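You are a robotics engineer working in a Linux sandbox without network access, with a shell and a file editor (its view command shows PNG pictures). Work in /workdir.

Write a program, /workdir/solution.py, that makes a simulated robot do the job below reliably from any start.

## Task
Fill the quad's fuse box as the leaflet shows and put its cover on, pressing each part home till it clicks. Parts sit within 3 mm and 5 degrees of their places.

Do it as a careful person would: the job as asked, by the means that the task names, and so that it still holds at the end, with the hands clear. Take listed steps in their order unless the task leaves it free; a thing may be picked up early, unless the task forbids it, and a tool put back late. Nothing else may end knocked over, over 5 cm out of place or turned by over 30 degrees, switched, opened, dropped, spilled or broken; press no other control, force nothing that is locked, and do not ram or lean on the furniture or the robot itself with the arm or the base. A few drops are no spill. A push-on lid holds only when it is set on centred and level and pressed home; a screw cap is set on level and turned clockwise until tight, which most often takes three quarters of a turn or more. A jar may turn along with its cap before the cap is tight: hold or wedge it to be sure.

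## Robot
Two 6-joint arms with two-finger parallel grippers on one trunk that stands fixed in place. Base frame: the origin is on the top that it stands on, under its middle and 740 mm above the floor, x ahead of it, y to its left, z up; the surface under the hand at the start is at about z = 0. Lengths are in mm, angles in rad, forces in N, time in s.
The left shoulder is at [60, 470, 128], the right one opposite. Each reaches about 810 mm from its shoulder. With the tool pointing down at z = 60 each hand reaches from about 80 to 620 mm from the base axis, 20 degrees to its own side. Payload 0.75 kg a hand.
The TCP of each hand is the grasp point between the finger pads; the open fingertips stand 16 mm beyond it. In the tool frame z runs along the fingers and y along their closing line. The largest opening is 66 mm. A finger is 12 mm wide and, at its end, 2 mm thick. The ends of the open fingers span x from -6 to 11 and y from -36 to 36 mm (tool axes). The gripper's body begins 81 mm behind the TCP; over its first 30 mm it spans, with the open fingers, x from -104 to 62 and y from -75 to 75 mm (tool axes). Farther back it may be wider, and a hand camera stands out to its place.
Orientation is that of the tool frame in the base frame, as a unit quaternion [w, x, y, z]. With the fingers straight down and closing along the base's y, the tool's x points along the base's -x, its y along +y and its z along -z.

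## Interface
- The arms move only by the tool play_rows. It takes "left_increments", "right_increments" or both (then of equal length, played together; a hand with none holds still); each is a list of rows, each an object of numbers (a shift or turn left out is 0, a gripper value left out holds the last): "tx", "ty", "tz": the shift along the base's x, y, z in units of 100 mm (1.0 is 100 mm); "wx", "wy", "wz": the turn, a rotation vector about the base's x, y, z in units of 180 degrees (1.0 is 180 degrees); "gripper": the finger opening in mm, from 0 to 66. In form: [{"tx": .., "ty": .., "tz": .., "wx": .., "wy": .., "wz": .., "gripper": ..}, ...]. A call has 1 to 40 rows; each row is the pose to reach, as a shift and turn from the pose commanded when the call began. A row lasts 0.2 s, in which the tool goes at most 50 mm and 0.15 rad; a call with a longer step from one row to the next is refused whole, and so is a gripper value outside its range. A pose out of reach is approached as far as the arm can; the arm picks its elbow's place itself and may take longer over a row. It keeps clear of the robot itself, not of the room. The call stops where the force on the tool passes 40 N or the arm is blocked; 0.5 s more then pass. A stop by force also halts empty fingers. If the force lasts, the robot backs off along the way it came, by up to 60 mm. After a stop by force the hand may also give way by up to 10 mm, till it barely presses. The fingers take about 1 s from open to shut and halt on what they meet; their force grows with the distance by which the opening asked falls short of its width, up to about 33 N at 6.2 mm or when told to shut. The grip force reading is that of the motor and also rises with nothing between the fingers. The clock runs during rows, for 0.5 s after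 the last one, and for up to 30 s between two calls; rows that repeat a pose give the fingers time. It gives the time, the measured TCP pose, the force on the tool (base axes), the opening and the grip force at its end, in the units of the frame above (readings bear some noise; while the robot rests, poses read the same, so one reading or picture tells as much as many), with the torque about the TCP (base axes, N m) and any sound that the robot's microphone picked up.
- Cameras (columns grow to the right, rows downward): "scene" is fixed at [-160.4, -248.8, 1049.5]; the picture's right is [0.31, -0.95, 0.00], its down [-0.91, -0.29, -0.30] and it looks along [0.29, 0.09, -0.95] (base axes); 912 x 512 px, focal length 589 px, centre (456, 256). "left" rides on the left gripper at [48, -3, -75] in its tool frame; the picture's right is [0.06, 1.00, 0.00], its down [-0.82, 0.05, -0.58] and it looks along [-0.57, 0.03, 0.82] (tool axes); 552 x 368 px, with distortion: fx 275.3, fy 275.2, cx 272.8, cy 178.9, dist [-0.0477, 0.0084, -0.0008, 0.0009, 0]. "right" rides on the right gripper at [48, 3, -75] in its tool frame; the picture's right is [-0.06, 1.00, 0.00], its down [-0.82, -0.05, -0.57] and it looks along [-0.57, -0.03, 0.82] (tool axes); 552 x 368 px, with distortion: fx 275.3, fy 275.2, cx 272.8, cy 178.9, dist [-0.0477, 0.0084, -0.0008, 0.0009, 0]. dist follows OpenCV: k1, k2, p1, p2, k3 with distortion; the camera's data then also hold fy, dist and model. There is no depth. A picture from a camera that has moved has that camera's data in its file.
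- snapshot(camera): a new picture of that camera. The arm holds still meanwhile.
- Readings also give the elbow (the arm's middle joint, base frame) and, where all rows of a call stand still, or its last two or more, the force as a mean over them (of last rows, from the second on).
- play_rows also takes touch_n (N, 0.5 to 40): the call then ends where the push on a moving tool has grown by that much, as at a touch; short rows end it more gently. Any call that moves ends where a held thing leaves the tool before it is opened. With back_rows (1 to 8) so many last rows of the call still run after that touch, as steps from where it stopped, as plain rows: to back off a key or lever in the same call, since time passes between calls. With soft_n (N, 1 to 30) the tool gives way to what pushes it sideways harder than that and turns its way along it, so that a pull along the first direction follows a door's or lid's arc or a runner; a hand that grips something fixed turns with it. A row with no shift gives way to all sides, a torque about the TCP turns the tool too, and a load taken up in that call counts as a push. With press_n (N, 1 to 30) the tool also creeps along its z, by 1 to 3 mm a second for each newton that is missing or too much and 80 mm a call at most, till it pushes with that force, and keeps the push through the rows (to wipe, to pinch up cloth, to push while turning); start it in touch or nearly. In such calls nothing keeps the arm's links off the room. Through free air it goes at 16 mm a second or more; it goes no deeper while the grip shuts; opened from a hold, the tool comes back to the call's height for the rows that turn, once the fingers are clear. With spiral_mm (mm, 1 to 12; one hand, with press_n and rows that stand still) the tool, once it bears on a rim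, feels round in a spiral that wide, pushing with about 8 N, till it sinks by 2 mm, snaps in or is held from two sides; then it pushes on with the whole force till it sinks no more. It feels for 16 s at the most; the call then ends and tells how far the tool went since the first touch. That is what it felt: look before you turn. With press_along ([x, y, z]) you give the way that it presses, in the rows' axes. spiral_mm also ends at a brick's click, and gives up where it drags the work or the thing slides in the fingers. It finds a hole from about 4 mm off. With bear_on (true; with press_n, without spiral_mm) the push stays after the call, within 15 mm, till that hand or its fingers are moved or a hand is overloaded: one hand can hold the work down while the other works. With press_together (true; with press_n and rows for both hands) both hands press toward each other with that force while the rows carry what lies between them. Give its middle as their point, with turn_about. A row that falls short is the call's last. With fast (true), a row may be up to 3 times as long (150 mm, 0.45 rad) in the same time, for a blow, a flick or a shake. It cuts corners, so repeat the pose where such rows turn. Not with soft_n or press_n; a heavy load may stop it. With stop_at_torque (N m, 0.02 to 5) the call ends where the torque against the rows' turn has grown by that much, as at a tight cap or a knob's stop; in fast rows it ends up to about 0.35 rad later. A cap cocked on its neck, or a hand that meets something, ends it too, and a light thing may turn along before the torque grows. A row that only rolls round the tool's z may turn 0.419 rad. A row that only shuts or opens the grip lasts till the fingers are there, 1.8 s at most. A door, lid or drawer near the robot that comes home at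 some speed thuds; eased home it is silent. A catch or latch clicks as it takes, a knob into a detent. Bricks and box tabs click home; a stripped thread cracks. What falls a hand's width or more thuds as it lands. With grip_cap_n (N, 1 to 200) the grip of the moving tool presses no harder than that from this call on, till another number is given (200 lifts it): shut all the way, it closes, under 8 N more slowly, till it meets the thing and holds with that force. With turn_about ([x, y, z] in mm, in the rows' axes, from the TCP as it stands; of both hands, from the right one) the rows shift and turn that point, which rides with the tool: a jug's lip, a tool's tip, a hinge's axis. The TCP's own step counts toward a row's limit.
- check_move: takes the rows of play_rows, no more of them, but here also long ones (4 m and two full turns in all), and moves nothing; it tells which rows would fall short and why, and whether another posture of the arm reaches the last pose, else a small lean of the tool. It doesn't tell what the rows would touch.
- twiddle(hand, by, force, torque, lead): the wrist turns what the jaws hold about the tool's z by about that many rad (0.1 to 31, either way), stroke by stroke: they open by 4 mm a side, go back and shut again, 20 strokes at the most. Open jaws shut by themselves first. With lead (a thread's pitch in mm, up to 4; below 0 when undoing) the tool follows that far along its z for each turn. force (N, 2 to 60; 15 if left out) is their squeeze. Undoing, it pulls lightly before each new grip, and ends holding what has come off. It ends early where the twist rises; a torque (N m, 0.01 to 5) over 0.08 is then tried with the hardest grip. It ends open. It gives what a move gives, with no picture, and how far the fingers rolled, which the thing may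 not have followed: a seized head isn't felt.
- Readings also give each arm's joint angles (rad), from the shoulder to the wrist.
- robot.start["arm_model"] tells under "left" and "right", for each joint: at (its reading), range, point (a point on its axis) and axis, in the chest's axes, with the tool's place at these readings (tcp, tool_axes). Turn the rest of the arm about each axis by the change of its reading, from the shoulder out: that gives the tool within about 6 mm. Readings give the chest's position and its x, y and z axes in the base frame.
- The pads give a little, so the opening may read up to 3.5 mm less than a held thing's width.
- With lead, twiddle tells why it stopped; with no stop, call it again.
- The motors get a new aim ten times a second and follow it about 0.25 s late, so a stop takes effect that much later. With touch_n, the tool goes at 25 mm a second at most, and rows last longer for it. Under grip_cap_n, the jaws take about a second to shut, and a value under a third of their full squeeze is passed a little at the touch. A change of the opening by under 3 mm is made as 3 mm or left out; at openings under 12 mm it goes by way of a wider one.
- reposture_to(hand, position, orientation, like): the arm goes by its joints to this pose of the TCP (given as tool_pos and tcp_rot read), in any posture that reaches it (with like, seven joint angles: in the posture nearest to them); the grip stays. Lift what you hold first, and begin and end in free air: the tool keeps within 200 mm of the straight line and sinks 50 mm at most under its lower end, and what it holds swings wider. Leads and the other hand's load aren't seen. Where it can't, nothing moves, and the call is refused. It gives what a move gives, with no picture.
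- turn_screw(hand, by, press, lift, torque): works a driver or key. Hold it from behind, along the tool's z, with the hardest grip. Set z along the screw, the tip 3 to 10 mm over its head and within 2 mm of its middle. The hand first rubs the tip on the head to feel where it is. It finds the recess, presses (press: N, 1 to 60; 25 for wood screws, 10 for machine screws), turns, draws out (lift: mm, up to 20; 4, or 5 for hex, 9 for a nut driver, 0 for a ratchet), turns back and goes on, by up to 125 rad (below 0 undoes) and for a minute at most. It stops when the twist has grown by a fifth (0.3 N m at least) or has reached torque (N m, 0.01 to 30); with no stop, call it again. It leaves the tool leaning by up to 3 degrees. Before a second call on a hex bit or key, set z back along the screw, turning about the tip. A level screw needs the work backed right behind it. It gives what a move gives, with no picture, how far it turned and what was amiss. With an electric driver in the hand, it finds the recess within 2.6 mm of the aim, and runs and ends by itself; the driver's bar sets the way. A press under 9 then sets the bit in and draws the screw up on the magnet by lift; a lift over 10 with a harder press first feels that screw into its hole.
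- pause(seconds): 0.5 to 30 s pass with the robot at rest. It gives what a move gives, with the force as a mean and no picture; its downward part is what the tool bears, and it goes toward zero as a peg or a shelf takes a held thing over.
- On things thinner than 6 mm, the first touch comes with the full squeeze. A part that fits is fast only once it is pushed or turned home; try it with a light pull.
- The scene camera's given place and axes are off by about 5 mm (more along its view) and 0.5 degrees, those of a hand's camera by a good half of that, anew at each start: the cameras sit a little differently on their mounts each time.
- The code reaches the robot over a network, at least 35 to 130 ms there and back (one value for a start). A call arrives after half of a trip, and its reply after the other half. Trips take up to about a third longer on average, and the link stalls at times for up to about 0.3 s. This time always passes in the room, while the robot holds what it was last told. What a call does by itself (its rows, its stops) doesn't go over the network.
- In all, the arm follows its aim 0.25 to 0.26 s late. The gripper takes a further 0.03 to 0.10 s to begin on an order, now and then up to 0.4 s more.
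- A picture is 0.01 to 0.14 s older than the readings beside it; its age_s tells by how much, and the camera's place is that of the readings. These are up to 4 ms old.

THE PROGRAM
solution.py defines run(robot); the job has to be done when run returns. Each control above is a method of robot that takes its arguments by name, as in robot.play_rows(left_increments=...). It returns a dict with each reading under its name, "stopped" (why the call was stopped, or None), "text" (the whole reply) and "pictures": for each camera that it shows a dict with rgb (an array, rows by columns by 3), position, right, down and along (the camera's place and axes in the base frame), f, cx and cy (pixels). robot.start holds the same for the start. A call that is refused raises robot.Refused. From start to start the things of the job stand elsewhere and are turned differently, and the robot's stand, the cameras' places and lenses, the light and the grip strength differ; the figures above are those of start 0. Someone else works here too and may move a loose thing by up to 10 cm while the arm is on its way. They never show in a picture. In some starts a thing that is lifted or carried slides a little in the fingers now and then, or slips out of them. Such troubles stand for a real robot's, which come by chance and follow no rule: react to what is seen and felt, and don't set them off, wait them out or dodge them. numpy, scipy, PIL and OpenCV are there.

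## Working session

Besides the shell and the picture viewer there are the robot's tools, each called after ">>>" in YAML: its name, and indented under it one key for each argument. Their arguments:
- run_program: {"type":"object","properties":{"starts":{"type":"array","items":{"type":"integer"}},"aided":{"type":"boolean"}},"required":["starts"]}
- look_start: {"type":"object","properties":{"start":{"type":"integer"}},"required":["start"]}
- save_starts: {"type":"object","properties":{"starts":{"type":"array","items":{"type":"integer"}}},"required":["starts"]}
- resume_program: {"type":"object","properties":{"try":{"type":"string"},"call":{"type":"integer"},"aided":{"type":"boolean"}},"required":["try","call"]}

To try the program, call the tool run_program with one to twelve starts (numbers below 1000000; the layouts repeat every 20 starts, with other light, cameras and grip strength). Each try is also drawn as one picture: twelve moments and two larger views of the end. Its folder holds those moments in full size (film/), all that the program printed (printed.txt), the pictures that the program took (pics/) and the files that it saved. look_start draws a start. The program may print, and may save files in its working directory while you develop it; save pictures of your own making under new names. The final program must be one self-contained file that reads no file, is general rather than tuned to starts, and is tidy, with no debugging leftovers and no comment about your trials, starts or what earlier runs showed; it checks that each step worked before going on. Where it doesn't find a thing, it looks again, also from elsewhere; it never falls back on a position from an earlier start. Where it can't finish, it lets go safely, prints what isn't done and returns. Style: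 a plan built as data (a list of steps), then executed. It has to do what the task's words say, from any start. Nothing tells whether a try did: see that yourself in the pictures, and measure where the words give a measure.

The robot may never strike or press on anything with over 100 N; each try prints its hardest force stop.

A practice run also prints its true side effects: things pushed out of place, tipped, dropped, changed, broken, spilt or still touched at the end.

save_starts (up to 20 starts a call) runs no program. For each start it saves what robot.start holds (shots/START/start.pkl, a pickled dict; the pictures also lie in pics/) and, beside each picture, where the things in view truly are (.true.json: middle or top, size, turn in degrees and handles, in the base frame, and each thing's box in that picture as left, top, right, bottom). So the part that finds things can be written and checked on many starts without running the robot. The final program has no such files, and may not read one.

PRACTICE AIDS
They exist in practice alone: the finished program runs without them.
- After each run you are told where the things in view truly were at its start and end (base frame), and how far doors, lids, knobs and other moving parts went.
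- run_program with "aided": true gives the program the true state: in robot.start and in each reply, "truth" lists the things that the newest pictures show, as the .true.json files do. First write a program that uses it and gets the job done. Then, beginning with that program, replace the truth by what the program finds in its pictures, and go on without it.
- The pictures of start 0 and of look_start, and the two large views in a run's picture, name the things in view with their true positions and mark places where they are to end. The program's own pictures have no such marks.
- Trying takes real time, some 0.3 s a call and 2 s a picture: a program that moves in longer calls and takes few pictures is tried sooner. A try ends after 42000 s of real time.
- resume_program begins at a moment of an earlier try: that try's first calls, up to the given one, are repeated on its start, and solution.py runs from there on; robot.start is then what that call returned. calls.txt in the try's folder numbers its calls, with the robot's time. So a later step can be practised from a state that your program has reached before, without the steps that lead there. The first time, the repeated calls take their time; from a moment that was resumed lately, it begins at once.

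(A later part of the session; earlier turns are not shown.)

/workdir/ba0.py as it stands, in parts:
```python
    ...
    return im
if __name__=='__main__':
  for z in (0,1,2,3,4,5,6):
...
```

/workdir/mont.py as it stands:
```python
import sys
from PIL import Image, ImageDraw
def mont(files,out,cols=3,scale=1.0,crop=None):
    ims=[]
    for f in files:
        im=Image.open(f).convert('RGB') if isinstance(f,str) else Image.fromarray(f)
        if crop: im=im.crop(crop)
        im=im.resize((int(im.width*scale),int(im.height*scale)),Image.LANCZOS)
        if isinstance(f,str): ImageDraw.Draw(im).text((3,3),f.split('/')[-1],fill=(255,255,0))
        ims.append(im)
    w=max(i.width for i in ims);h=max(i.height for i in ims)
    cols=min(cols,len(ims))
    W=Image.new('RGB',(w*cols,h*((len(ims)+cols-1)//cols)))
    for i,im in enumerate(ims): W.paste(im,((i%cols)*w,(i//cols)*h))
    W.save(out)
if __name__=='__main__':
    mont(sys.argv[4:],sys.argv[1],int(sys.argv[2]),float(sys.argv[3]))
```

```bash
cd /workdir; for s in 0 12; do grep -E "^(relay|blue|slot)" runs/003_start$s/printed.txt | python3 -c "
import sys,re
for l in sys.stdin:
    m=re.search(r\"'text': (.*?)(, '[a-z_ ]+':|})\",l); print(l.split('{')[0],m.group(1)[:230])
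"; done; grep -E "^slot 0" runs/003_start12/printed.txt; python3 - <<'E'
import pickle,numpy as np
from mont import mont
st,log=pickle.load(open('runs/003_start12/log.pkl','rb'))
ims=[l[4]['pictures'][l[1]]['rgb'] for l in log if l[2] is None and l[0] not in('id','dither')]
mont(ims,'v/a.png',3)
import matplotlib
E
```

```text
relay -30  'every row is in reach'
relay -20  'every row is in reach'
relay -10  'every row is in reach'
relay 0  'every row is in reach'
relay 10  "right hand would fall short: row 1 (row 1: the arm would meet the robot's body; short by 15.0 mm and 0.017 rad; no clear posture reaches the last pose from here; it does with the tool turned by [-0.262, 0.0, 0.0] rad about the ba
blue 0  'every row is in reach'
slot 0  'every row is in reach'
blue 10  'every row is in reach'
slot 10  'every row is in reach'
blue 20  'every row is in reach'
slot 20  'every row is in reach'
blue 30  'every row is in reach'
slot 30  'every row is in reach'
blue 40  'every row is in reach'
slot 40  'every row is in reach'
relay -30  'every row is in reach'
relay -20  'every row is in reach'
relay -10  'every row is in reach'
relay 0  'every row is in reach'
relay 10  'every row is in reach'
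blue 0  'every row is in reach'
slot 0  'left hand would fall short: row 1 (row 1: the arm is stretched; short by 77.0 mm and 0.0 rad; no clear posture reaches the last pose from here)'
blue 10  'every row is in reach'
slot 10  'left hand would fall short: row 1 (row 1: the arm is stretched; short by 37.0 mm and 0.035 rad; no clear posture reaches the last pose from here; it does with the tool turned by [-0.367, -0.367, 0.07] rad about the base axes)'
blue 20  'every row is in reach'
slot 20  'every row is in reach'
blue 30  'every row is in reach'
slot 30  'every row is in reach'
blue 40  'every row is in reach'
slot 40  'every row is in reach'
slot 0 {'text': 'left hand would fall short: row 1 (row 1: the arm is stretched; short by 77.0 mm and 0.0 rad; no clear posture reaches the last pose from here)', 'left hand would fall short': 'row 1 (row 1: the arm is stretched; short by 77.0 mm and 0.0 rad; no clear posture reaches the last pose from here)'}Traceback (most recent call last):
  File "<stdin>", line 6, in <module>
ModuleNotFoundError: No module named 'matplotlib'
```

View /workdir/v/a.png

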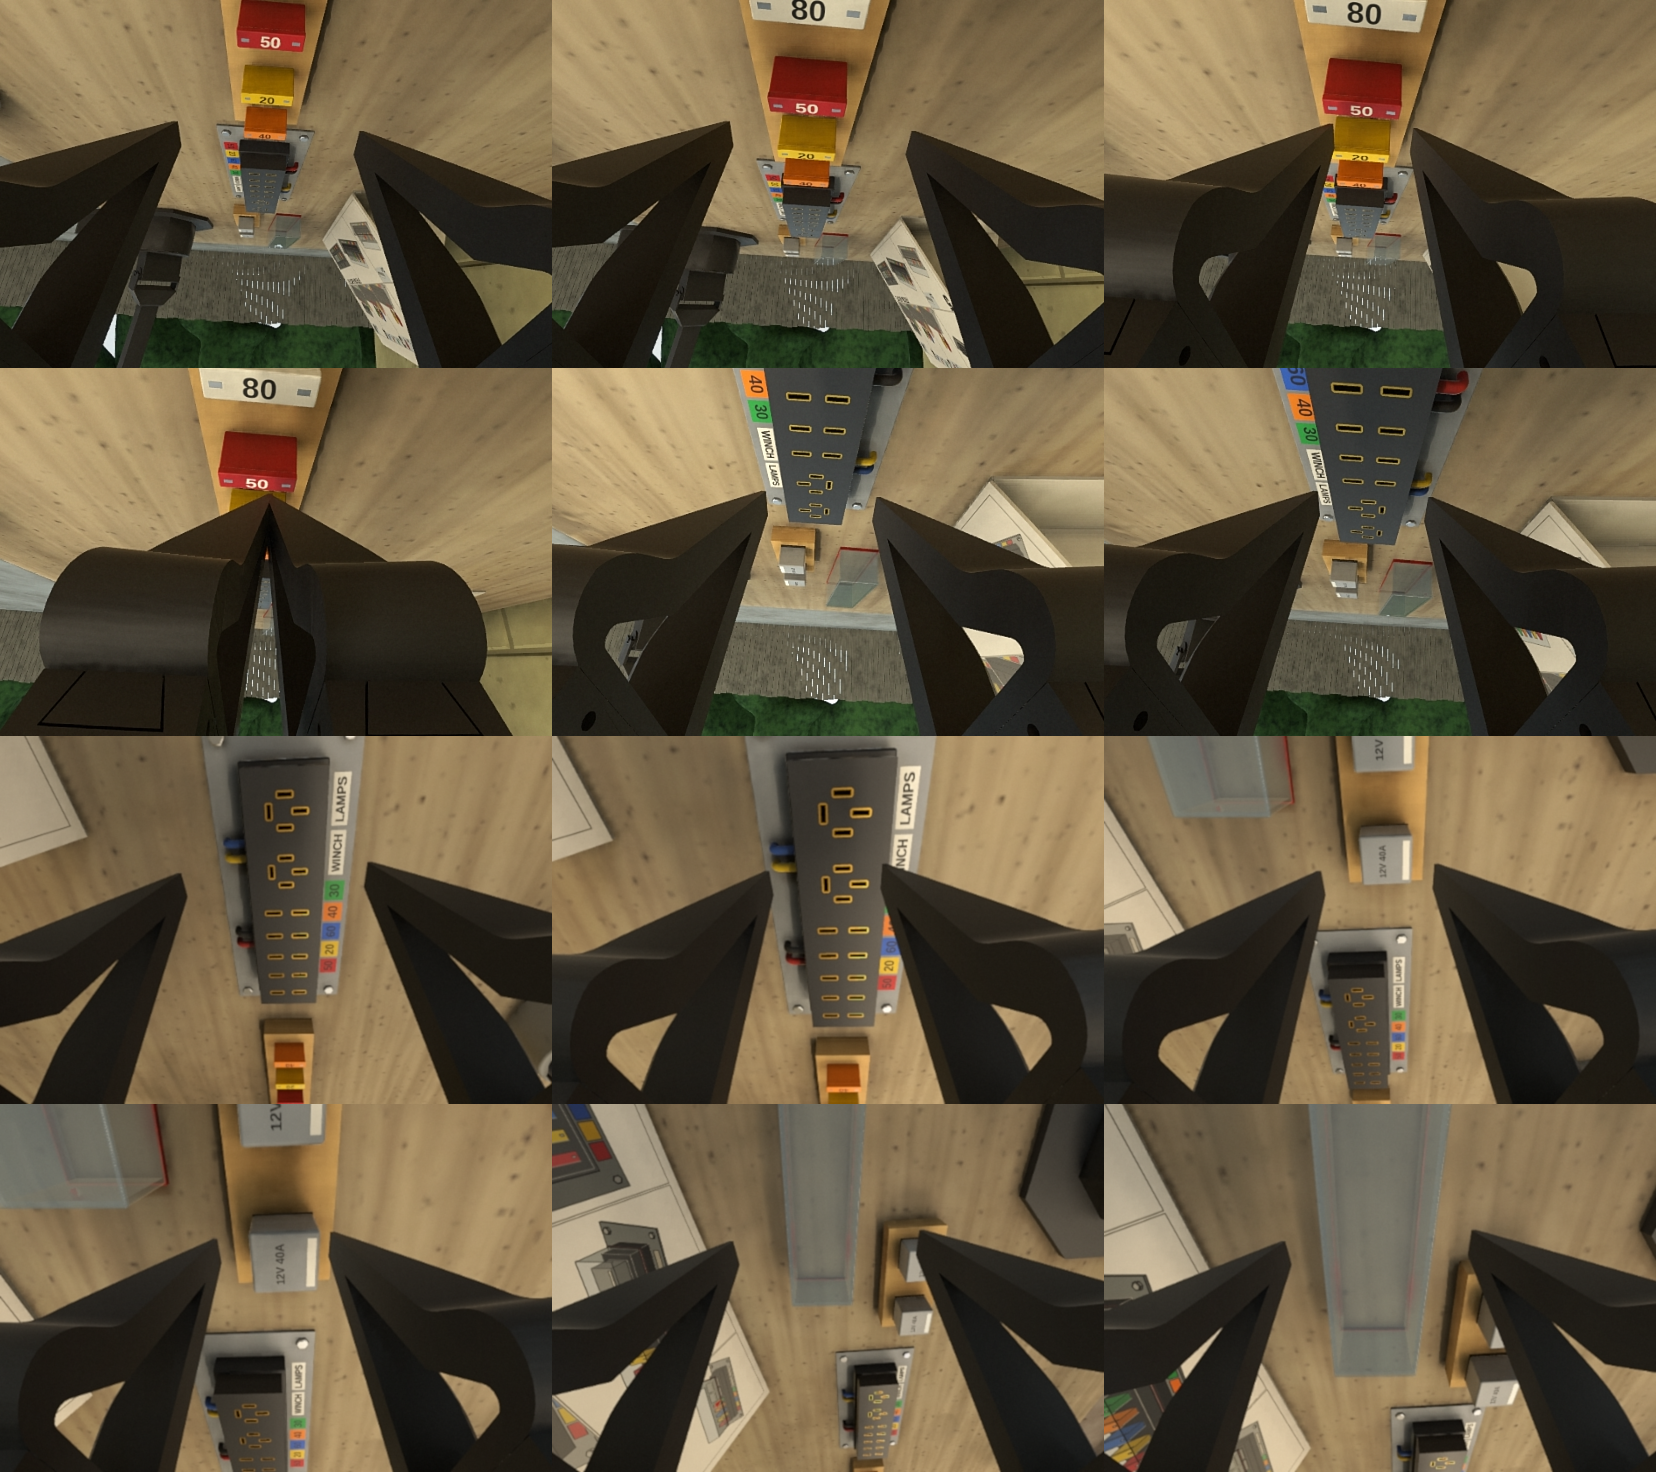

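```bash
cd /workdir; mkdir -p src; cat > src/a_core.py <<'E'
import itertools

import cv2
import numpy as np
from scipy import ndimage, special
from scipy.spatial.transform import Rotation


# ---------------------------------------------------------------- frames

def frame(rot=None, pos=(0, 0, 0)):
    out = np.eye(4)
    if rot is not None:
        out[:3, :3] = rot
    out[:3, 3] = pos
    return out


def shift(x=0.0, y=0.0, z=0.0):
    return frame(None, (x, y, z))


def turn(axis, degrees):
    return frame(Rotation.from_euler(axis, degrees, degrees=True).as_matrix())


def inv(pose):
    return frame(pose[:3, :3].T, -pose[:3, :3].T @ pose[:3, 3])


def place(pose, points):
    return np.asarray(points, float) @ pose[:3, :3].T + pose[:3, 3]


def twist(vector):
    """The frame for a shift (first three, mm) and a rotation vector (last three)."""
    return frame(Rotation.from_rotvec(vector[3:]).as_matrix(), vector[:3])


def untwist(pose):
    return np.r_[pose[:3, 3], Rotation.from_matrix(pose[:3, :3]).as_rotvec()]


def reading_pose(reply, side):
    w, x, y, z = reply[side + "_tcp_rot"]
    return frame(Rotation.from_quat([x, y, z, w]).as_matrix(), reply[side + "_tool_pos"])


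# ---------------------------------------------------------------- pictures

class View:
    """One picture with its lens and the place of its camera as read."""

    def __init__(self, picture):
        self.rgb = np.asarray(picture["rgb"], np.float32)
        self.height, self.width = self.rgb.shape[:2]
        self.focal = np.array([picture["f"], picture.get("fy", picture["f"])], float)
        self.centre = np.array([picture["cx"], picture["cy"]], float)
        self.dist = np.array(picture.get("dist", np.zeros(5)), float)
        u, _, vt = np.linalg.svd(np.array([picture["right"], picture["down"], picture["along"]], float).T)
        self.pose = frame(u @ vt, picture["position"])

    def pixels(self, points):
        """Where points of the camera's frame lie in the picture."""
        depth = np.maximum(points[..., 2], 1e-3)
        x, y = np.clip(points[..., 0] / depth, -1.6, 1.6), np.clip(points[..., 1] / depth, -1.6, 1.6)
        k1, k2, p1, p2, k3 = self.dist[:5]
        r2 = x * x + y * y
        gain = 1 + r2 * (k1 + r2 * (k2 + r2 * k3))
        bent = np.stack([x * gain + 2 * p1 * x * y + p2 * (r2 + 2 * x * x),
                         y * gain + 2 * p2 * x * y + p1 * (r2 + 2 * y * y)], -1)
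        return bent * self.focal + self.centre

    def project(self, pose, points):
        return self.pixels(place(pose, points))

    def rays(self, pixels):
        """Directions in the camera's frame, with a depth of one."""
        pixels = np.asarray(pixels, float)
        rays = np.concatenate([(pixels - self.centre) / self.focal, np.ones(pixels.shape[:-1] + (1,))], -1)
        for _ in range(8):
            rays[..., :2] += (pixels - self.pixels(rays)) / self.focal
        return rays

    def inside(self, pixels, margin=0):
        return ((pixels >= margin) & (pixels <= np.array([self.width, self.height]) - 1 - margin)).all(-1)


def sample(image, pixels, border=cv2.BORDER_REPLICATE):
    """The image's values at fractional pixels, for any shape of pixel array."""
    flat = np.asarray(pixels, np.float32).reshape(-1, 2)
    count = len(flat)
    grid = np.zeros((-(-max(count, 1) // 1024) * 1024, 2), np.float32)
    grid[:count] = flat
    values = cv2.remap(image, grid.reshape(-1, 1024, 2), None, cv2.INTER_LINEAR, borderMode=border)
    return values.reshape((-1,) + image.shape[2:])[:count].reshape(np.shape(pixels)[:-1] + image.shape[2:])


def vertex(before, peak, after):
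    """The offset of a parabola's top from the middle one of three values."""
    bend = np.minimum(before - 2 * peak + after, -1e-9)
    return np.clip(0.5 * (before - after) / bend, -0.5, 0.5)


def fit_pose(view, pose, marks, prior, spread, scale):
    """Moves a thing's pose (in the camera's frame) till its points lie on their marks.

    marks holds the points, the pixels where they were seen, the direction along which each was
    measured and its weight. Returns the pose, the misfits in pixels and the pose's spread.
    """
    points, seen, normals, weights = marks
    stiffness = np.diag(1 / np.asarray(spread, float))

    def misfit(candidate):
        return ((view.project(candidate, points) - seen) * normals).sum(-1)

    steps = np.diag([1e-2] * 3 + [1e-4] * 3)
    for _ in range(6):
        error = misfit(pose)
        slope = np.stack([(misfit(pose @ twist(step)) - error) / step.sum() for step in steps], 1)
        trust = np.sqrt(weights) / (1 + (error / scale) ** 2) / max(0.5 * scale, 0.35)
        system = np.vstack([slope * trust[:, None], stiffness])
        wanted = -np.r_[error * trust, stiffness @ untwist(inv(prior) @ pose)]
        pose = pose @ twist(np.linalg.lstsq(system, wanted, rcond=None)[0])
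    return pose, misfit(pose), np.sqrt(np.diag(np.linalg.inv(system.T @ system)))


def join(*marks):
    return tuple(np.concatenate(column) for column in zip(*marks))
E
cat > t_box.py <<'E'
exec(open('/workdir/src/a_core.py').read())
import pickle
np.set_printoptions(precision=2,suppress=True,linewidth=200)
FUSE_Y=[71,53,35,17,-1]; RELAY_Y=[-29,-63]
SLOTS=np.array([(x,y,5.4,2.05) for y in FUSE_Y for x in(-8.5,8.5)]+[(x,y+dy,a,b) for y in RELAY_Y for x,dy,a,b in((-7.95,0,4.6,2.05),(0,8.4,4.6,2.05),(0,-8.4,4.6,2.05),(8.55,0,2.05,4.6))])
SP=np.c_[SLOTS[:,:2],np.zeros(len(SLOTS))]
def slot_marks(view,pose,reach):
    out=[]
    red=view.rgb[...,0]*0.7+view.rgb[...,1]*0.3
    for (x,y,a,b) in SLOTS:
        c,px,py=view.project(pose,[(x,y,0),(x+1,y,0),(x,y+1,0)])
        jac=np.c_[px-c,py-c]
        half=np.ceil(np.abs(jac)@[a+1.3,b+1.3]+1).astype(int)
        if not view.inside(np.array([c-half,c+half])).all() or np.linalg.det(jac)**2<.1: continue
        def grid(h): return np.stack(np.meshgrid(np.arange(-h[0],h[0]+.1,.5),np.arange(-h[1],h[1]+.1,.5)),-1)
        back=np.linalg.inv(jac); loc=grid(half)@back.T; soft=np.linalg.norm(back,axis=1)*0.75*np.sqrt(2)
        def rect(a,b): return np.prod(special.erf((np.array([a,b])-loc)/soft)+special.erf((np.array([a,b])+loc)/soft),-1)/4
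        t=(rect(a,b)-1.65*rect(a-1.05,b-1.05)).astype(np.float32)
        sc=cv2.matchTemplate(sample(red,c+grid(half+reach)),t,cv2.TM_CCOEFF_NORMED)
        i,j=np.unravel_index(np.argmax(sc[1:-1,1:-1]),np.subtract(sc.shape,2)); i+=1;j+=1
        if sc[i,j]<.6: continue
        uv=c+np.array([j+vertex(*sc[i,j-1:j+2]),i+vertex(*sc[i-1:i+2,j])])/2-reach
        out.append((x,y,0,*uv,sc[i,j]))
    o=np.array(out).reshape(-1,6)
    return np.repeat(o[:,:3],2,0),np.repeat(o[:,3:5],2,0),np.tile(np.eye(2),(len(o),1)),np.repeat(o[:,5]**4,2)
def coarse(view,pose):
    r,g,b=np.moveaxis(view.rgb,2,0)
    gold=np.clip(r-b,0,None); dark=cv2.GaussianBlur(view.rgb.mean(2),(0,0),4)
    gold=np.clip(gold-cv2.morphologyEx(gold,cv2.MORPH_OPEN,np.ones((7,7))),0,40)
    m=cv2.GaussianBlur(gold,(0,0),3)
    pts=np.r_[SP,[(x,y+9,0) for y in FUSE_Y+[-19] for x in(-8.5,8.5)],[(x,y,0) for x in(-18,18) for y in range(-70,75,20)]]
    w=np.r_[np.ones(18),-np.ones(len(pts)-18)*.5]
    d=np.stack(np.meshgrid(np.arange(-30,31,2.),np.arange(-30,31,2.),np.arange(-20,21,4.)),-1).reshape(-1,1,3)
    best=[]
    for yaw in range(-8,9,2):
        s=sample(m,view.project(pose,place(turn('z',yaw),pts)+d),cv2.BORDER_CONSTANT)@w
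        k=s.argmax(); best.append((s[k],yaw,d[k,0]))
    s,yaw,dd=max(best,key=lambda b:b[0])
    return pose@shift(*dd)@turn('z',yaw)
def track(view,pose,prior=None):
    prior=pose if prior is None else prior
    for reach,scale in((6,3),(4,1.5),(2,.7)):
        m=slot_marks(view,pose,reach)
        pose,e,sd=fit_pose(view,pose,m,prior,[20,20,20,.1,.1,.1],scale)
    return pose,e,sd
if __name__=='__main__':
  for run,o in(('003_start0',(0,0)),('003_start12',(150,-50))):
    st,log=pickle.load(open(f'runs/{run}/log.pkl','rb'))
    B=shift(128+o[0],-100+o[1],33); cmd={'left':np.zeros(6),'right':np.zeros(6)}; ref=None
    for tag,h,rows,k,r in log:
        if rows is not None:
            last=r; d=np.array([rows[-1][n] for n in('tx','ty','tz')])*100; cmd[h][:3]+=d; lt=tag; continue
        if tag not in('box','id','dither'): continue
        v=View(r['pictures'][h]); P=inv(v.pose)@B
        if tag=='box': P=coarse(v,P)
        else: P=inv(v.pose)@Bs
        P,e,sd=track(v,P); Bs=v.pose@P
        T=reading_pose(last,h); TT=B@inv(P)@inv(v.pose)@T
        if tag=='box': ref=(cmd[h].copy(),T,TT); print(run,h,'err',TT[:3,3]-T[:3,3],np.degrees(untwist(TT@inv(T))[3:]),len(e)//2,e.std().round(2),sd[:3],np.degrees(sd[3:]));continue
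        if run=='003_start12' or tag=='dither': print(lt,(cmd[h]-ref[0])[:3],'read',T[:3,3]-ref[1][:3,3],np.degrees(untwist(T@inv(ref[1]))[3:]),'true',TT[:3,3]-ref[2][:3,3],np.degrees(untwist(TT@inv(ref[2]))[3:]),len(e)//2,e.std().round(2))
E
python3 t_box.py
```

```text
003_start0 left err [-4.05 -8.11 -4.82] [-1.29 -1.72  0.32] 14 0.06 [0.08 0.48 0.71] [0.4  0.84 0.12]
003_start0 left err [-3.99 -7.96 -4.71] [-1.29 -1.6   0.18] 16 0.07 [0.07 0.25 0.33] [0.23 0.62 0.08]
dither [3. 0. 0.] read [ 4.2 -0.3 -9.6] [ 0.81  0.15 -0.1 ] true [ 4.07 -0.04 -9.79] [ 0.85  0.04 -0.09] 16 0.06
dither [3. 3. 0.] read [  4.    2.3 -13.4] [ 1.14  0.3  -0.2 ] true [  4.42   2.53 -13.55] [ 1.22  0.24 -0.19] 16 0.07
dither [ 3.  3. -3.] read [  4.6   2.7 -15.5] [ 0.97  0.29 -0.28] true [  4.73   2.85 -15.61] [ 1.03  0.29 -0.29] 16 0.08
dither [0. 0. 0.] read [  0.6   0.  -10.5] [ 0.9   0.38 -0.21] true [  0.75   0.17 -10.66] [ 1.01  0.37 -0.22] 16 0.07
003_start0 right err [0.9  0.83 3.59] [-0.13  0.2   1.74] 18 0.08 [0.06 0.17 0.41] [0.32 0.97 0.08]
003_start0 right err [0.87 1.06 3.82] [-0.09  0.12  1.74] 18 0.08 [0.06 0.13 0.29] [0.25 0.79 0.07]
003_start12 left err [5.53 6.36 0.17] [-0.4   1.12 -0.29] 14 0.07 [0.07 0.74 0.7 ] [0.33 0.63 0.12]
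003_start12 left err [6.25 6.45 0.06] [-0.42  1.32 -0.19] 16 0.07 [0.06 0.45 0.36] [0.22 0.48 0.09]
id0 [4. 0. 0.] read [ 2.6  1.1 -4.9] [0.31 0.04 0.16] true [ 2.64  1.14 -5.13] [0.29 0.02 0.16] 16 0.07
id0 [8. 0. 0.] read [ 6.4  1.4 -5.4] [0.26 0.1  0.06] true [ 6.13  1.36 -5.56] [0.18 0.06 0.06] 16 0.07
id0 [4. 0. 0.] read [ 5.4  0.9 -5.5] [0.33 0.02 0.08] true [ 5.31  0.81 -5.59] [ 0.32 -0.03  0.09] 16 0.06
id0 [0. 0. 0.] read [ 2.   1.3 -8.5] [0.59 0.28 0.09] true [ 1.89  1.2  -8.71] [0.66 0.32 0.1 ] 16 0.11
id0 [-4.  0.  0.] read [ -1.9   1.9 -12.7] [1.   0.38 0.14] true [ -2.03   1.8  -12.82] [1.04 0.31 0.19] 16 0.08
id0 [-8.  0.  0.] read [ -6.5   1.9 -15.6] [1.34 0.51 0.02] true [ -6.88   1.72 -15.8 ] [1.39 0.45 0.06] 14 0.09
id0 [-4.  0.  0.] read [ -5.9   1.9 -14.9] [1.34 0.51 0.02] true [ -6.16   1.77 -15.07] [1.43 0.52 0.03] 15 0.09
id0 [0. 0. 0.] read [ -1.1   1.8 -10.6] [ 1.    0.33 -0.01] true [ -1.25   1.7  -10.69] [ 1.03  0.31 -0.02] 16 0.09
id0 [4. 0. 0.] read [ 2.   1.6 -8.3] [0.75 0.28 0.09] true [ 1.87  1.49 -8.31] [0.81 0.27 0.09] 16 0.1
id0 [8. 0. 0.] read [ 6.4  1.2 -5.3] [0.49 0.18 0.03] true [ 6.07  0.96 -5.57] [0.43 0.12 0.01] 15 0.08
id0 [4. 0. 0.] read [ 5.9  0.6 -5.6] [0.49 0.18 0.03] true [ 5.71  0.36 -5.51] [0.47 0.14 0.02] 16 0.05
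id0 [0. 0. 0.] read [  1.7   2.3 -11.9] [1.08 0.45 0.12] true [  1.6    2.08 -12.14] [1.06 0.42 0.12] 16 0.1
id1 [0. 4. 0.] read [  0.    6.8 -20.2] [1.75 0.81 0.19] true [ -0.01   6.63 -20.06] [1.76 0.75 0.24] 16 0.06
id1 [0. 8. 0.] read [ -1.9  10.1 -26.6] [ 2.34  1.   -0.04] true [ -2.04  10.   -26.38] [2.41 1.04 0.03] 15 0.07
id1 [0. 4. 0.] read [ -0.4   7.9 -21.8] [1.77 0.79 0.11] true [ -0.62   7.6  -21.8 ] [1.83 0.74 0.18] 16 0.1
id1 [0. 0. 0.] read [  1.6   3.8 -12.8] [1.1  0.48 0.2 ] true [  1.2    3.73 -13.12] [1.14 0.41 0.21] 16 0.1
id1 [ 0. -4.  0.] read [ 1.3 -1.1 -5.3] [0.41 0.14 0.21] true [ 0.87 -1.07 -5.21] [0.47 0.12 0.21] 16 0.1
id1 [ 0. -8.  0.] read [ 1.7 -5.4 -5.2] [0.41 0.14 0.21] true [ 1.61 -5.41 -5.34] [0.48 0.12 0.17] 16 0.09
id1 [ 0. -4.  0.] read [  0.2  -2.8 -11. ] [1.   0.38 0.14] true [  0.2   -2.96 -11.3 ] [1.01 0.34 0.14] 15 0.05
id1 [0. 0. 0.] read [ -1.5   1.5 -19.7] [ 1.77  0.74 -0.05] true [ -1.83   1.56 -19.76] [ 1.84  0.7  -0.07] 17 0.09
id1 [0. 4. 0.] read [ -1.6   5.8 -26.4] [2.36 1.02 0.04] true [ -1.98   5.64 -26.52] [2.44 0.99 0.06] 15 0.08
id1 [0. 8. 0.] read [ -2.3  10.4 -26.2] [ 2.26  1.07 -0.06] true [ -2.4   10.04 -26.27] [ 2.29  1.07 -0.01] 15 0.09
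id1 [0. 4. 0.] read [ -0.6   7.2 -20.8] [1.75 0.76 0.03] true [ -0.83   7.18 -20.58] [1.82 0.73 0.07] 15 0.05
id1 [0. 0. 0.] read [  1.3   3.5 -12.6] [1.02 0.4  0.22] true [  0.98   3.25 -12.63] [1.01 0.33 0.24] 16 0.1
id2 [0. 0. 4.] read [  1.1   3.3 -11. ] [1.18 0.55 0.18] true [  0.65   3.17 -11.17] [1.21 0.51 0.17] 16 0.09
id2 [0. 0. 8.] read [ 1.3  2.9 -8.6] [1.34 0.55 0.18] true [ 1.04  2.82 -8.56] [1.33 0.52 0.14] 15 0.06
id2 [0. 0. 4.] read [ 1.5  2.5 -8.1] [1.1  0.48 0.2 ] true [ 1.03  2.31 -8.2 ] [1.1  0.34 0.19] 16 0.07
id2 [0. 0. 0.] read [ 1.5  1.6 -8.7] [0.75 0.32 0.24] true [ 1.36  1.38 -8.76] [0.82 0.25 0.25] 16 0.08
id2 [ 0.  0. -4.] read [ 1.7  1.1 -9.5] [0.57 0.19 0.37] true [ 1.52  0.94 -9.72] [0.6  0.12 0.38] 16 0.08
id2 [ 0.  0. -8.] read [  1.6   1.1 -11.8] [0.41 0.14 0.21] true [  1.6    1.05 -12.07] [0.5  0.14 0.26] 15 0.11
id2 [ 0.  0. -4.] read [  1.1   1.6 -12.3] [0.67 0.24 0.27] true [  0.97   1.64 -12.21] [0.73 0.21 0.31] 15 0.09
id2 [0. 0. 0.] read [  0.5   2.5 -12.7] [1.   0.38 0.14] true [  0.31   2.4  -12.82] [1.03 0.31 0.18] 16 0.08
id2 [0. 0. 4.] read [  0.5   2.  -10.3] [1.18 0.51 0.02] true [  0.2    1.87 -10.35] [1.23 0.55 0.01] 16 0.09
id2 [0. 0. 8.] read [ 0.   2.8 -9.7] [1.44 0.61 0.08] true [-0.29  2.71 -9.88] [1.47 0.57 0.02] 15 0.09
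id2 [0. 0. 4.] read [ 0.2  2.5 -9.2] [1.34 0.51 0.02] true [-0.    2.39 -9.41] [ 1.39  0.53 -0.02] 16 0.08
id2 [0. 0. 0.] read [ 0.8  1.3 -8.9] [0.92 0.3  0.17] true [ 0.41  1.13 -8.94] [0.95 0.18 0.17] 16 0.08
dither [3. 0. 0.] read [ 3.6  1.1 -7.5] [0.67 0.2  0.11] true [ 3.33  0.9  -7.62] [0.65 0.13 0.11] 15 0.08
dither [3. 3. 0.] read [  2.3   6.  -15. ] [1.42 0.79 0.11] true [  1.81   5.95 -14.95] [1.45 0.76 0.08] 17 0.12
dither [ 3.  3. -3.] read [  3.3   4.7 -15. ] [1.   0.53 0.1 ] true [  3.16   4.55 -15.15] [1.01 0.54 0.1 ] 16 0.1
dither [0. 0. 0.] read [  1.1   2.4 -11.8] [1.   0.38 0.14] true [  0.94   2.34 -11.79] [1.05 0.34 0.17] 16 0.09
003_start12 right err [ 6.98 -7.15 -2.14] [-3.73 -0.65  0.88] 18 0.07 [0.07 0.22 0.48] [0.37 1.07 0.09]
003_start12 right err [ 6.49 -7.23 -2.53] [-3.61 -0.81  1.1 ] 18 0.09 [0.06 0.17 0.33] [0.26 0.81 0.07]
id0 [6. 0. 0.] read [ 3.4 -3.3 -3.1] [-0.41  0.24  0.08] true [ 3.32 -2.91 -2.92] [-0.49  0.22  0.09] 18 0.07
id0 [0. 0. 0.] read [ 1.7 -1.9 -3.5] [-0.49  0.32  0.08] true [ 1.47 -1.89 -3.55] [-0.5   0.25  0.06] 18 0.07
id0 [-6.  0.  0.] read [-5.6 -2.7 -7.7] [-1.05  0.73  0.  ] true [-5.94 -2.66 -7.73] [-1.11  0.46 -0.01] 18 0.08
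id0 [0. 0. 0.] read [-3.5 -4.  -7.5] [-0.97  0.81  0.  ] true [-3.66 -4.16 -7.53] [-0.96  0.54 -0.01] 18 0.07
id0 [6. 0. 0.] read [ 3.5 -2.9 -3.8] [-0.24  0.24  0.  ] true [ 3.24 -2.49 -3.66] [-0.33  0.11  0.03] 18 0.07
id0 [0. 0. 0.] read [ 1.7 -1.5 -3.8] [-0.4   0.24 -0.08] true [ 1.79 -1.69 -4.12] [-0.44  0.18 -0.06] 18 0.08
id1 [0. 6. 0.] read [-0.4  2.1 -3.4] [-0.24  0.24 -0.08] true [-0.55  2.06 -3.49] [-0.29  0.07 -0.07] 18 0.07
id1 [0. 0. 0.] read [-0.5 -0.4 -4.5] [-0.49  0.49 -0.08] true [-0.51 -0.27 -4.69] [-0.51  0.43 -0.06] 18 0.07
id1 [ 0. -6.  0.] read [-0.6 -7.6 -9.4] [-1.13  0.97  0.  ] true [-0.91 -7.46 -9.33] [-1.08  0.89  0.01] 18 0.08
id1 [0. 0. 0.] read [-2.1 -5.3 -8.3] [-0.97  0.81 -0.08] true [-2.36 -5.33 -8.1 ] [-0.95  0.62 -0.09] 18 0.07
id1 [0. 6. 0.] read [-0.7  2.3 -3.4] [-0.16  0.32 -0.08] true [-0.9   2.42 -3.32] [-0.21  0.18 -0.09] 18 0.07
id1 [0. 0. 0.] read [-0.4  0.4 -4.5] [-0.41  0.41 -0.08] true [-0.65  0.52 -4.6 ] [-0.38  0.3  -0.07] 18 0.08
id2 [0. 0. 6.] read [-1.8 -2.6 -4.4] [-1.05  0.89 -0.08] true [-2.06 -2.3  -4.45] [-1.02  0.77 -0.12] 18 0.08
id2 [0. 0. 0.] read [-0.4 -1.1 -4.6] [-0.57  0.57 -0.08] true [-0.68 -1.01 -4.56] [-0.64  0.38 -0.09] 18 0.08
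id2 [ 0.  0. -6.] read [-0.5 -0.9 -6.9] [-0.24  0.24 -0.08] true [-0.67 -0.75 -7.03] [-0.2   0.17 -0.04] 18 0.07
id2 [0. 0. 0.] read [-1.5 -2.6 -7.1] [-0.65  0.65 -0.08] true [-1.73 -2.41 -7.05] [-0.66  0.59 -0.06] 18 0.09
id2 [0. 0. 6.] read [-2.3 -3.8 -5.3] [-1.22  1.05 -0.08] true [-2.42 -3.74 -5.12] [-1.27  0.97 -0.14] 18 0.08
id2 [0. 0. 0.] read [-1.  -2.3 -5. ] [-0.81  0.65 -0.08] true [-1.28 -2.19 -4.95] [-0.78  0.38 -0.09] 18 0.08
```

```bash
cd /workdir; cat > kin.py <<'E'
exec(open('/workdir/src/a_core.py').read())
import pickle
np.set_printoptions(precision=2,suppress=True,linewidth=220)
class Kin:
    def __init__(s,st,h):
        m=st['arm_model'][h]; s.use=[i for i in range(7) if np.linalg.norm(m['axis'][i])>.5]
        C=frame(np.array(st['chest axes']).T,st['chest position'])
        s.at=np.array(m['at'])[s.use]; s.pt=place(C,np.array(m['point'])[s.use]); ax=np.array(m['axis'])[s.use]@C[:3,:3].T; s.ax=ax/np.linalg.norm(ax,axis=1)[:,None]
        s.home=C@frame(Rotation.from_matrix(np.array(m['tool_axes']).T).as_matrix(),m['tcp']); s.h=h
    def fk(s,q):
        T=np.eye(4); J=[]
        for a,p,d in zip(s.ax,s.pt,q-s.at):
            J.append((T[:3,:3]@a,place(T,p)))
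            R=Rotation.from_rotvec(a*d).as_matrix(); T=T@frame(R,p-R@p)
        T=T@s.home
        return T,np.array([np.r_[np.cross(a,T[:3,3]-p),a] for a,p in J]).T
    def ik(s,T,q):
        for i in range(15):
            F,J=s.fk(q); e=np.r_[T[:3,3]-F[:3,3],untwist(T@inv(F))[3:]]
            d=np.linalg.solve(J,e); q=q+d/max(1,abs(d).max()/.3)
        return q
    def q(s,r): return np.array(r[s.h+'_joint angles'])[s.use]
def apply(T,row):
    d=np.array([row.get(n,0) for n in('tx','ty','tz')])*100; w=np.array([row.get(n,0) for n in('wx','wy','wz')])*np.pi
    return frame(Rotation.from_rotvec(w).as_matrix()@T[:3,:3],T[:3,3]+d)
if __name__=='__main__':
  for run in('003_start12','003_start0'):
    st,log=pickle.load(open(f'runs/{run}/log.pkl','rb'))
    K={h:Kin(st,h) for h in('left','right')}; cmd={h:reading_pose(st,h) for h in K}; prev={}; allr={'left':[],'right':[]}
    n=0
    for tag,h,rows,k,r in log:
        if rows is None: continue
        cmd[h]=apply(cmd[h],rows[-1]); T=reading_pose(r,h); q=K[h].q(r); F,J=K[h].fk(q); q2=K[h].ik(T,q); qc=K[h].ik(cmd[h],q)
        W=np.r_[np.array(r[h+'_force'])/1000,r[h+'_torque']]
        if tag[:2]=='id': allr[h].append(np.r_[(qc-q2)*1000,J.T@W,(q2-q)*1000])
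        if h in prev and run=='003_start12' and h=='left' and (tag in('id0','id1','dither')):
            print(tag,'dcmd',((qc-prev[h][0])*1000).round(0),'dq',((q2-prev[h][1])*1000).round(0),'lag',((qc-q2)*1000).round(0),'tau',(J.T@W))
        prev[h]=(qc,q2)
    for h in allr:
        a=np.array(allr[h]); print(run,h,'lag min',a[:,:6].min(0),'max',a[:,:6].max(0),'kp',np.array([np.polyfit(a[:,j]/1000,a[:,6+j],1)[0] for j in range(6)]),'\n   fk err',a[:,12:].mean(0),a[:,12:].std(0))
E
python3 kin.py
```

```text
id0 dcmd [-3.  3. -6.  2.  3. -3.] dq [-1.  2.  3. -0. -4. -2.] lag [  4.  13.  -7. -27. -18.  23.] tau [-0.08 -0.53 -0.04  0.01  0.2   0.02]
id0 dcmd [-3.  3. -6.  2.  3. -3.] dq [-3.  6. -2.  0.  1. -1.] lag [  4.  11. -11. -26. -16.  20.] tau [ 0.24  0.17  0.89 -0.03  0.58  0.02]
id0 dcmd [-3.  3. -6.  1.  4. -3.] dq [-3.  3. -5.  2.  4. -5.] lag [  4.  11. -11. -26. -16.  21.] tau [ 0.56  0.73  1.76 -0.06  1.1  -0.02]
id0 dcmd [-3.  3. -6.  1.  4. -3.] dq [-4.  3. -3.  5.  1. -6.] lag [  5.  12. -14. -29. -13.  24.] tau [ 0.27 -0.34  0.34  0.01  0.36  0.  ]
id0 dcmd [ 3. -3.  6. -1. -4.  3.] dq [0. 0. 0. 0. 0. 0.] lag [  8.   8.  -8. -31. -17.  27.] tau [ 0.14 -0.03  0.68 -0.03  0.53  0.  ]
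id0 dcmd [ 3. -3.  6. -1. -4.  3.] dq [ 3.  0. -1. -4.  0.  5.] lag [  9.   5.  -1. -28. -21.  26.] tau [ 0.1  -1.12 -0.98  0.11 -0.29 -0.01]
id0 dcmd [ 3. -3.  6. -2. -3.  3.] dq [ 1. -0.  6.  2. -3. -1.] lag [ 11.   2.  -2. -32. -22.  31.] tau [ 0.18 -0.49 -0.83  0.09 -0.4  -0.04]
id0 dcmd [ 3. -3.  6. -2. -3.  3.] dq [ 4. -0.  3. -2. -2.  6.] lag [ 11.  -1.   1. -31. -23.  28.] tau [-0.4  -0.19 -0.73  0.02 -0.46  0.02]
id0 dcmd [ 3. -3.  6. -2. -3.  4.] dq [ 4. -0. 12. -4. -8.  5.] lag [ 10.  -4.  -6. -29. -18.  27.] tau [-0.73 -0.6  -1.12 -0.04 -0.64  0.02]
id0 dcmd [ 3. -3.  6. -2. -3.  4.] dq [ 3.  0. -0. -1.  1.  4.] lag [ 11.  -7.   0. -30. -23.  27.] tau [-1.05 -0.33 -0.64 -0.16 -0.47  0.02]
id0 dcmd [ 3. -3.  6. -2. -3.  4.] dq [ 4. -0.  3. -1. -2.  4.] lag [ 10. -10.   3. -30. -25.  27.] tau [-0.34 -0.63 -1.16  0.05 -0.67 -0.01]
id0 dcmd [ 3. -3.  6. -2. -3.  4.] dq [ 4. -0.  5. -2. -1.  2.] lag [ 10. -13.   3. -30. -26.  28.] tau [-0.34 -0.69 -1.48  0.11 -0.84  0.02]
id0 dcmd [-3.  3. -6.  2.  3. -4.] dq [ 0. -0.  0. -0. -0.  0.] lag [  7. -10.  -3. -28. -23.  24.] tau [-0.12  0.16 -0.28 -0.01 -0.26 -0.  ]
id0 dcmd [-3.  3. -6.  2.  3. -4.] dq [-1.  0. -3. -0.  3. -0.] lag [  4.  -7.  -5. -26. -22.  21.] tau [0.59 0.95 1.21 0.03 0.58 0.02]
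id0 dcmd [-3.  3. -6.  2.  3. -4.] dq [-4. -0. -6. -0.  5. -2.] lag [  5.  -4.  -5. -25. -24.  20.] tau [-0.14  0.79  1.42 -0.17  0.75  0.  ]
id0 dcmd [-3.  3. -6.  2.  3. -4.] dq [-4. -0. -6.  3.  3. -6.] lag [  5.  -1.  -4. -26. -24.  22.] tau [ 0.21  0.56  1.16 -0.12  0.65 -0.04]
id0 dcmd [-3.  3. -6.  2.  3. -3.] dq [-3.  0. -1.  0.  1.  0.] lag [  5.   2. -10. -25. -21.  19.] tau [ 0.25  0.68  1.61 -0.13  0.97 -0.02]
id0 dcmd [-3.  3. -6.  2.  3. -3.] dq [-3.  1. -7.  2.  2. -4.] lag [  4.   5.  -9. -26. -20.  19.] tau [ 0.3   0.2   1.43 -0.09  1.   -0.01]
id0 dcmd [-3.  3. -6.  1.  4. -3.] dq [-4.  0. -8.  2.  4. -5.] lag [  4.   8.  -7. -27. -21.  21.] tau [-0.09  0.37  1.33 -0.19  0.84 -0.03]
id0 dcmd [-3.  3. -6.  1.  4. -3.] dq [-4.  3. -6.  1.  4. -3.] lag [  4.   9.  -7. -26. -22.  21.] tau [0.5  0.45 1.37 0.   0.89 0.03]
id0 dcmd [ 3. -3.  6. -1. -4.  3.] dq [-1.  1. -0.  0. -0. -1.] lag [  8.   5.  -0. -28. -25.  25.] tau [-0.28  0.22  0.68 -0.13  0.45 -0.  ]
id0 dcmd [ 3. -3.  6. -1. -4.  3.] dq [ 2.  1. -2. -1.  0.  3.] lag [ 10.   0.   7. -29. -29.  25.] tau [ 0.02 -0.93 -0.87  0.11 -0.3  -0.  ]
id0 dcmd [ 3. -3.  6. -2. -3.  3.] dq [ 2. -1. 10.  2. -6.  1.] lag [ 11.  -2.   3. -32. -26.  28.] tau [-0.02 -0.14 -0.61  0.06 -0.38 -0.01]
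id0 dcmd [ 3. -3.  6. -2. -3.  3.] dq [ 4.  0.  8. -4. -3.  6.] lag [ 11.  -6.   1. -29. -27.  26.] tau [-0.84 -0.31 -0.96 -0.1  -0.64  0.01]
id1 dcmd [-2. -7. 13.  3. -5. -4.] dq [-1. -0. 11.  4. -7. -3.] lag [ 10. -13.   2. -30. -25.  25.] tau [-0.72 -0.32 -0.95 -0.09 -0.61 -0.01]
id1 dcmd [-2. -7. 13.  3. -5. -4.] dq [-0. -2. 17.  1. -6. -2.] lag [  8. -18.  -2. -28. -25.  22.] tau [-0.33 -0.07 -1.2  -0.   -0.84 -0.02]
id1 dcmd [-2. -7. 13.  3. -5. -4.] dq [ 0.  1.  8.  0. -4. -2.] lag [  6. -26.   2. -26. -25.  20.] tau [-0.01  0.61 -0.83  0.04 -0.74 -0.01]
id1 dcmd [-2. -7. 12.  3. -5. -4.] dq [ 0. -1. 11.  3. -3. -6.] lag [  5. -31.   3. -26. -27.  21.] tau [-0.21 -0.08 -1.66  0.06 -1.17 -0.02]
id1 dcmd [  2.   7. -12.  -3.   5.   4.] dq [-1. -2.  2.  3. -2. -2.] lag [  7. -23. -11. -31. -20.  28.] tau [ 0.13  0.66  0.7  -0.07  0.29 -0.03]
id1 dcmd [  2.   7. -13.  -3.   5.   4.] dq [  0.  -0. -12.  -3.   3.   5.] lag [  9. -15. -12. -31. -18.  27.] tau [-0.09  1.56  1.36 -0.15  0.47  0.01]
id1 dcmd [  2.   7. -13.  -3.   5.   4.] dq [  0.   0. -15.  -3.   5.   5.] lag [ 10.  -9. -10. -30. -18.  27.] tau [-0.01  0.99  1.22 -0.09  0.53  0.01]
id1 dcmd [  2.   7. -13.  -3.   5.   4.] dq [ -0.  -0. -12.  -2.   8.   3.] lag [ 12.  -1. -10. -31. -21.  28.] tau [-0.32  0.54  1.38 -0.17  0.78  0.01]
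id1 dcmd [  2.   7. -13.  -3.   5.   4.] dq [  3.   1. -16.  -4.   7.   8.] lag [ 10.   5.  -8. -29. -22.  24.] tau [ 0.27  0.17  1.13 -0.04  0.77  0.  ]
id1 dcmd [  2.   7. -13.  -3.   5.   4.] dq [ 2.  1. -9. -2.  1.  2.] lag [ 10.  12. -13. -30. -18.  26.] tau [ 0.05  0.67  1.69 -0.11  1.01  0.  ]
id1 dcmd [  2.   7. -14.  -3.   6.   4.] dq [  2.   8. -16.  -3.   7.   6.] lag [ 10.  11. -10. -29. -20.  25.] tau [-0.09  0.28  1.54 -0.1   1.03  0.03]
id1 dcmd [  1.   7. -14.  -3.   6.   4.] dq [  1.   8. -14.  -2.   5.   3.] lag [ 10.  10. -10. -30. -19.  26.] tau [-0.66  0.1   1.22 -0.23  0.86 -0.02]
id1 dcmd [-1. -7. 14.  3. -6. -4.] dq [-0.  1. -1.  1.  2. -0.] lag [  9.   2.   5. -28. -27.  22.] tau [-0.17 -1.18 -1.13  0.1  -0.46  0.01]
id1 dcmd [-2. -7. 14.  3. -6. -4.] dq [ 1. -0. 16.  0. -7. -2.] lag [  7.  -5.   2. -26. -26.  20.] tau [-0.54 -0.28 -0.71 -0.09 -0.43 -0.01]
id1 dcmd [-2. -7. 13.  3. -5. -4.] dq [-1.  0. 15.  4. -6. -7.] lag [  6. -13.   0. -27. -25.  23.] tau [-0.61 -0.51 -1.33 -0.05 -0.83 -0.03]
id1 dcmd [-2. -7. 13.  3. -5. -4.] dq [-1.  0. 10.  2. -3. -3.] lag [  5. -20.   4. -26. -28.  21.] tau [ 0.14 -0.19 -1.08  0.09 -0.69 -0.03]
id1 dcmd [-2. -7. 13.  3. -5. -4.] dq [-2. -1. 14.  3. -6. -5.] lag [  5. -26.   2. -27. -27.  22.] tau [-0.11 -0.15 -1.42  0.1  -0.98  0.01]
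id1 dcmd [-2. -7. 13.  3. -5. -4.] dq [-1. -1.  8.  0. -2. -1.] lag [  5. -32.   7. -25. -30.  18.] tau [-0.01 -0.15 -1.56  0.09 -1.07 -0.01]
id1 dcmd [-2. -7. 13.  3. -5. -4.] dq [-2. -7. 14.  7. -7. -9.] lag [  5. -33.   5. -29. -27.  23.] tau [ 0.27  0.06 -1.57  0.17 -1.11 -0.  ]
id1 dcmd [-2. -7. 12.  3. -5. -4.] dq [ -1. -11.  18.   3.  -6.  -5.] lag [  5. -29.   0. -29. -26.  23.] tau [ 0.1   0.09 -1.33  0.14 -0.94  0.  ]
id1 dcmd [  2.   7. -12.  -3.   5.   4.] dq [-0.  0. -2. -0.  2.  0.] lag [  7. -22. -11. -31. -23.  27.] tau [ 0.05  0.88  0.61 -0.05  0.17 -0.  ]
id1 dcmd [  2.   7. -13.  -3.   5.   4.] dq [  1.   1. -16.  -4.   4.   5.] lag [  8. -16.  -7. -30. -22.  26.] tau [-0.26  1.49  1.49 -0.16  0.54  0.04]
id1 dcmd [  2.   7. -13.  -3.   5.   4.] dq [ 0. -1. -8. -2.  2.  4.] lag [  9.  -8. -12. -31. -18.  27.] tau [ 0.    1.05  1.34 -0.08  0.61  0.06]
id1 dcmd [  2.   7. -13.  -3.   5.   4.] dq [  0.  -0. -13.  -4.   5.   5.] lag [ 11.  -1. -12. -30. -18.  26.] tau [-0.16  1.16  1.64 -0.16  0.8   0.02]
dither dcmd [-5.  5. -9.  2.  5. -5.] dq [-5.  1. -6.  4.  1. -8.] lag [  8.   1.   1. -26. -25.  22.] tau [ 0.19  0.21  0.74 -0.05  0.46 -0.  ]
dither dcmd [ -2. -11.  19.   4.  -8.  -6.] dq [-3. -2. 25.  8. -5. -8.] lag [  8.  -7.  -5. -31. -27.  23.] tau [ 0.43  0.33  0.27  0.02  0.13 -0.03]
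dither dcmd [ 0.  3.  5.  2. -7. -3.] dq [-0.  1. -0.  2. -9. -5.] lag [  9.  -6.  -0. -30. -25.  25.] tau [-0.47  0.36  0.41 -0.12  0.07  0.03]
dither dcmd [  8.   3. -15.  -8.  10.  15.] dq [  7.   0. -11. -10.   7.  14.] lag [ 10.  -3.  -4. -28. -23.  25.] tau [-0.34  0.99  0.73 -0.15  0.14  0.  ]
003_start12 left lag min [  3.78 -32.75 -14.17 -31.71 -29.55  17.35] max [ 11.57  13.4    7.31 -24.39 -13.47  30.6 ] kp [ -62.13  -10.16 -165.12   10.89  120.42    1.48] 
   fk err [ 0.43 -0.07  1.    0.34 -0.81  0.15] [0.8  0.73 1.46 1.3  1.35 1.52]
003_start12 right lag min [  6.16 -14.14 -12.38 -24.2  -21.64  17.59] max [ 15.54  13.92   7.66 -19.55  -9.62  27.13] kp [ -29.61   -3.97 -117.48   -9.67   46.95   -3.45] 
   fk err [-0.13 -0.01  0.36  0.74 -0.24 -0.52] [0.72 0.73 1.05 0.93 1.04 0.98]
003_start0 left lag min [ -1.1  -24.66 -30.57 -19.92  -4.71   4.71] max [  6.59  20.85  -6.11 -13.34  11.75  14.09] kp [  -5.99   -6.87 -129.12  -11.4    98.52    0.81] 
   fk err [-0.6   0.49 -0.93 -0.2   0.28 -0.57] [0.84 0.81 1.25 1.   1.5  1.11]
003_start0 right lag min [ -4.94 -14.59 -18.47  -4.99  -4.93  -1.2 ] max [ 3.93 19.34  1.38 -1.78  6.39  8.48] kp [ -20.9   -10.09 -144.18  -32.34   78.89   -1.22] 
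   fk err [-0.58 -0.33  0.68  0.16 -0.35 -0.31] [0.61 0.96 0.9  0.93 1.25 1.  ]
```

```bash
cd /workdir; python3 - <<'E'
from kin import *
from mont import mont
st,log=pickle.load(open('runs/003_start12/log.pkl','rb'))
P=[l[4]['pictures'][l[1]] for l in log if l[2] is None and l[0] not in('id','dither')]
print(sorted(set(l[4]['left_joint angles'][0] for l in log if l[2] and l[0][:2]=='id')))
print([l[4]['left_opening'] for l in log[:14] if l[2]])
print({k:v for k,v in P[0].items() if k!='rgb'})
print(inv(reading_pose(st,'left'))@View(st['pictures']['left']).pose, inv(reading_pose(st,'right'))@View(st['pictures']['right']).pose)
g=lambda im:(255*(im/255.)**.6).astype(np.uint8)
mont([g(P[i]['rgb'][40:240,70:470]) for i in (1,2,3,4)],'v/a.png',2,2)
st,log=pickle.load(open('runs/002_start0/log.pkl','rb'))
P=[l[4]['pictures'][l[1]] for l in log if l[2] is None]
mont([P[2]['rgb'][:160],P[5]['rgb'][:160]],'v/b.png',1,3)
E
```

```text
[0.778, 1.134, 1.136, 1.138, 1.14, 1.141, 1.143, 1.145, 1.147, 1.148, 1.15, 1.152, 1.154, 1.155, 1.157]
[66.0, 66.0, 66.0, 66.0, 66.0, 66.0, 29.1, 0.0, 40.0, 40.0]
{'position': array([273.9, 172.3, 138.4]), 'right': array([ 1.  ,  0.05, -0.03]), 'down': array([ 0.05, -0.38,  0.92]), 'along': array([ 0.04, -0.92, -0.38]), 'f': 275.3, 'cx': 272.8, 'cy': 178.9, 'fy': 275.2, 'dist': array([-0.05,  0.01, -0.  ,  0.  ,  0.  ]), 'model': 'radial', 'age_s': 0.027}
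[[  0.06  -0.82  -0.57  47.1 ]
 [  1.     0.05   0.04  -3.44]
 [ -0.    -0.57   0.82 -75.26]
 [  0.     0.     0.     1.  ]] [[ -0.06  -0.82  -0.57  47.85]
 [  1.    -0.05  -0.03   1.84]
 [ -0.    -0.57   0.82 -74.93]
 [  0.     0.     0.     1.  ]]
```

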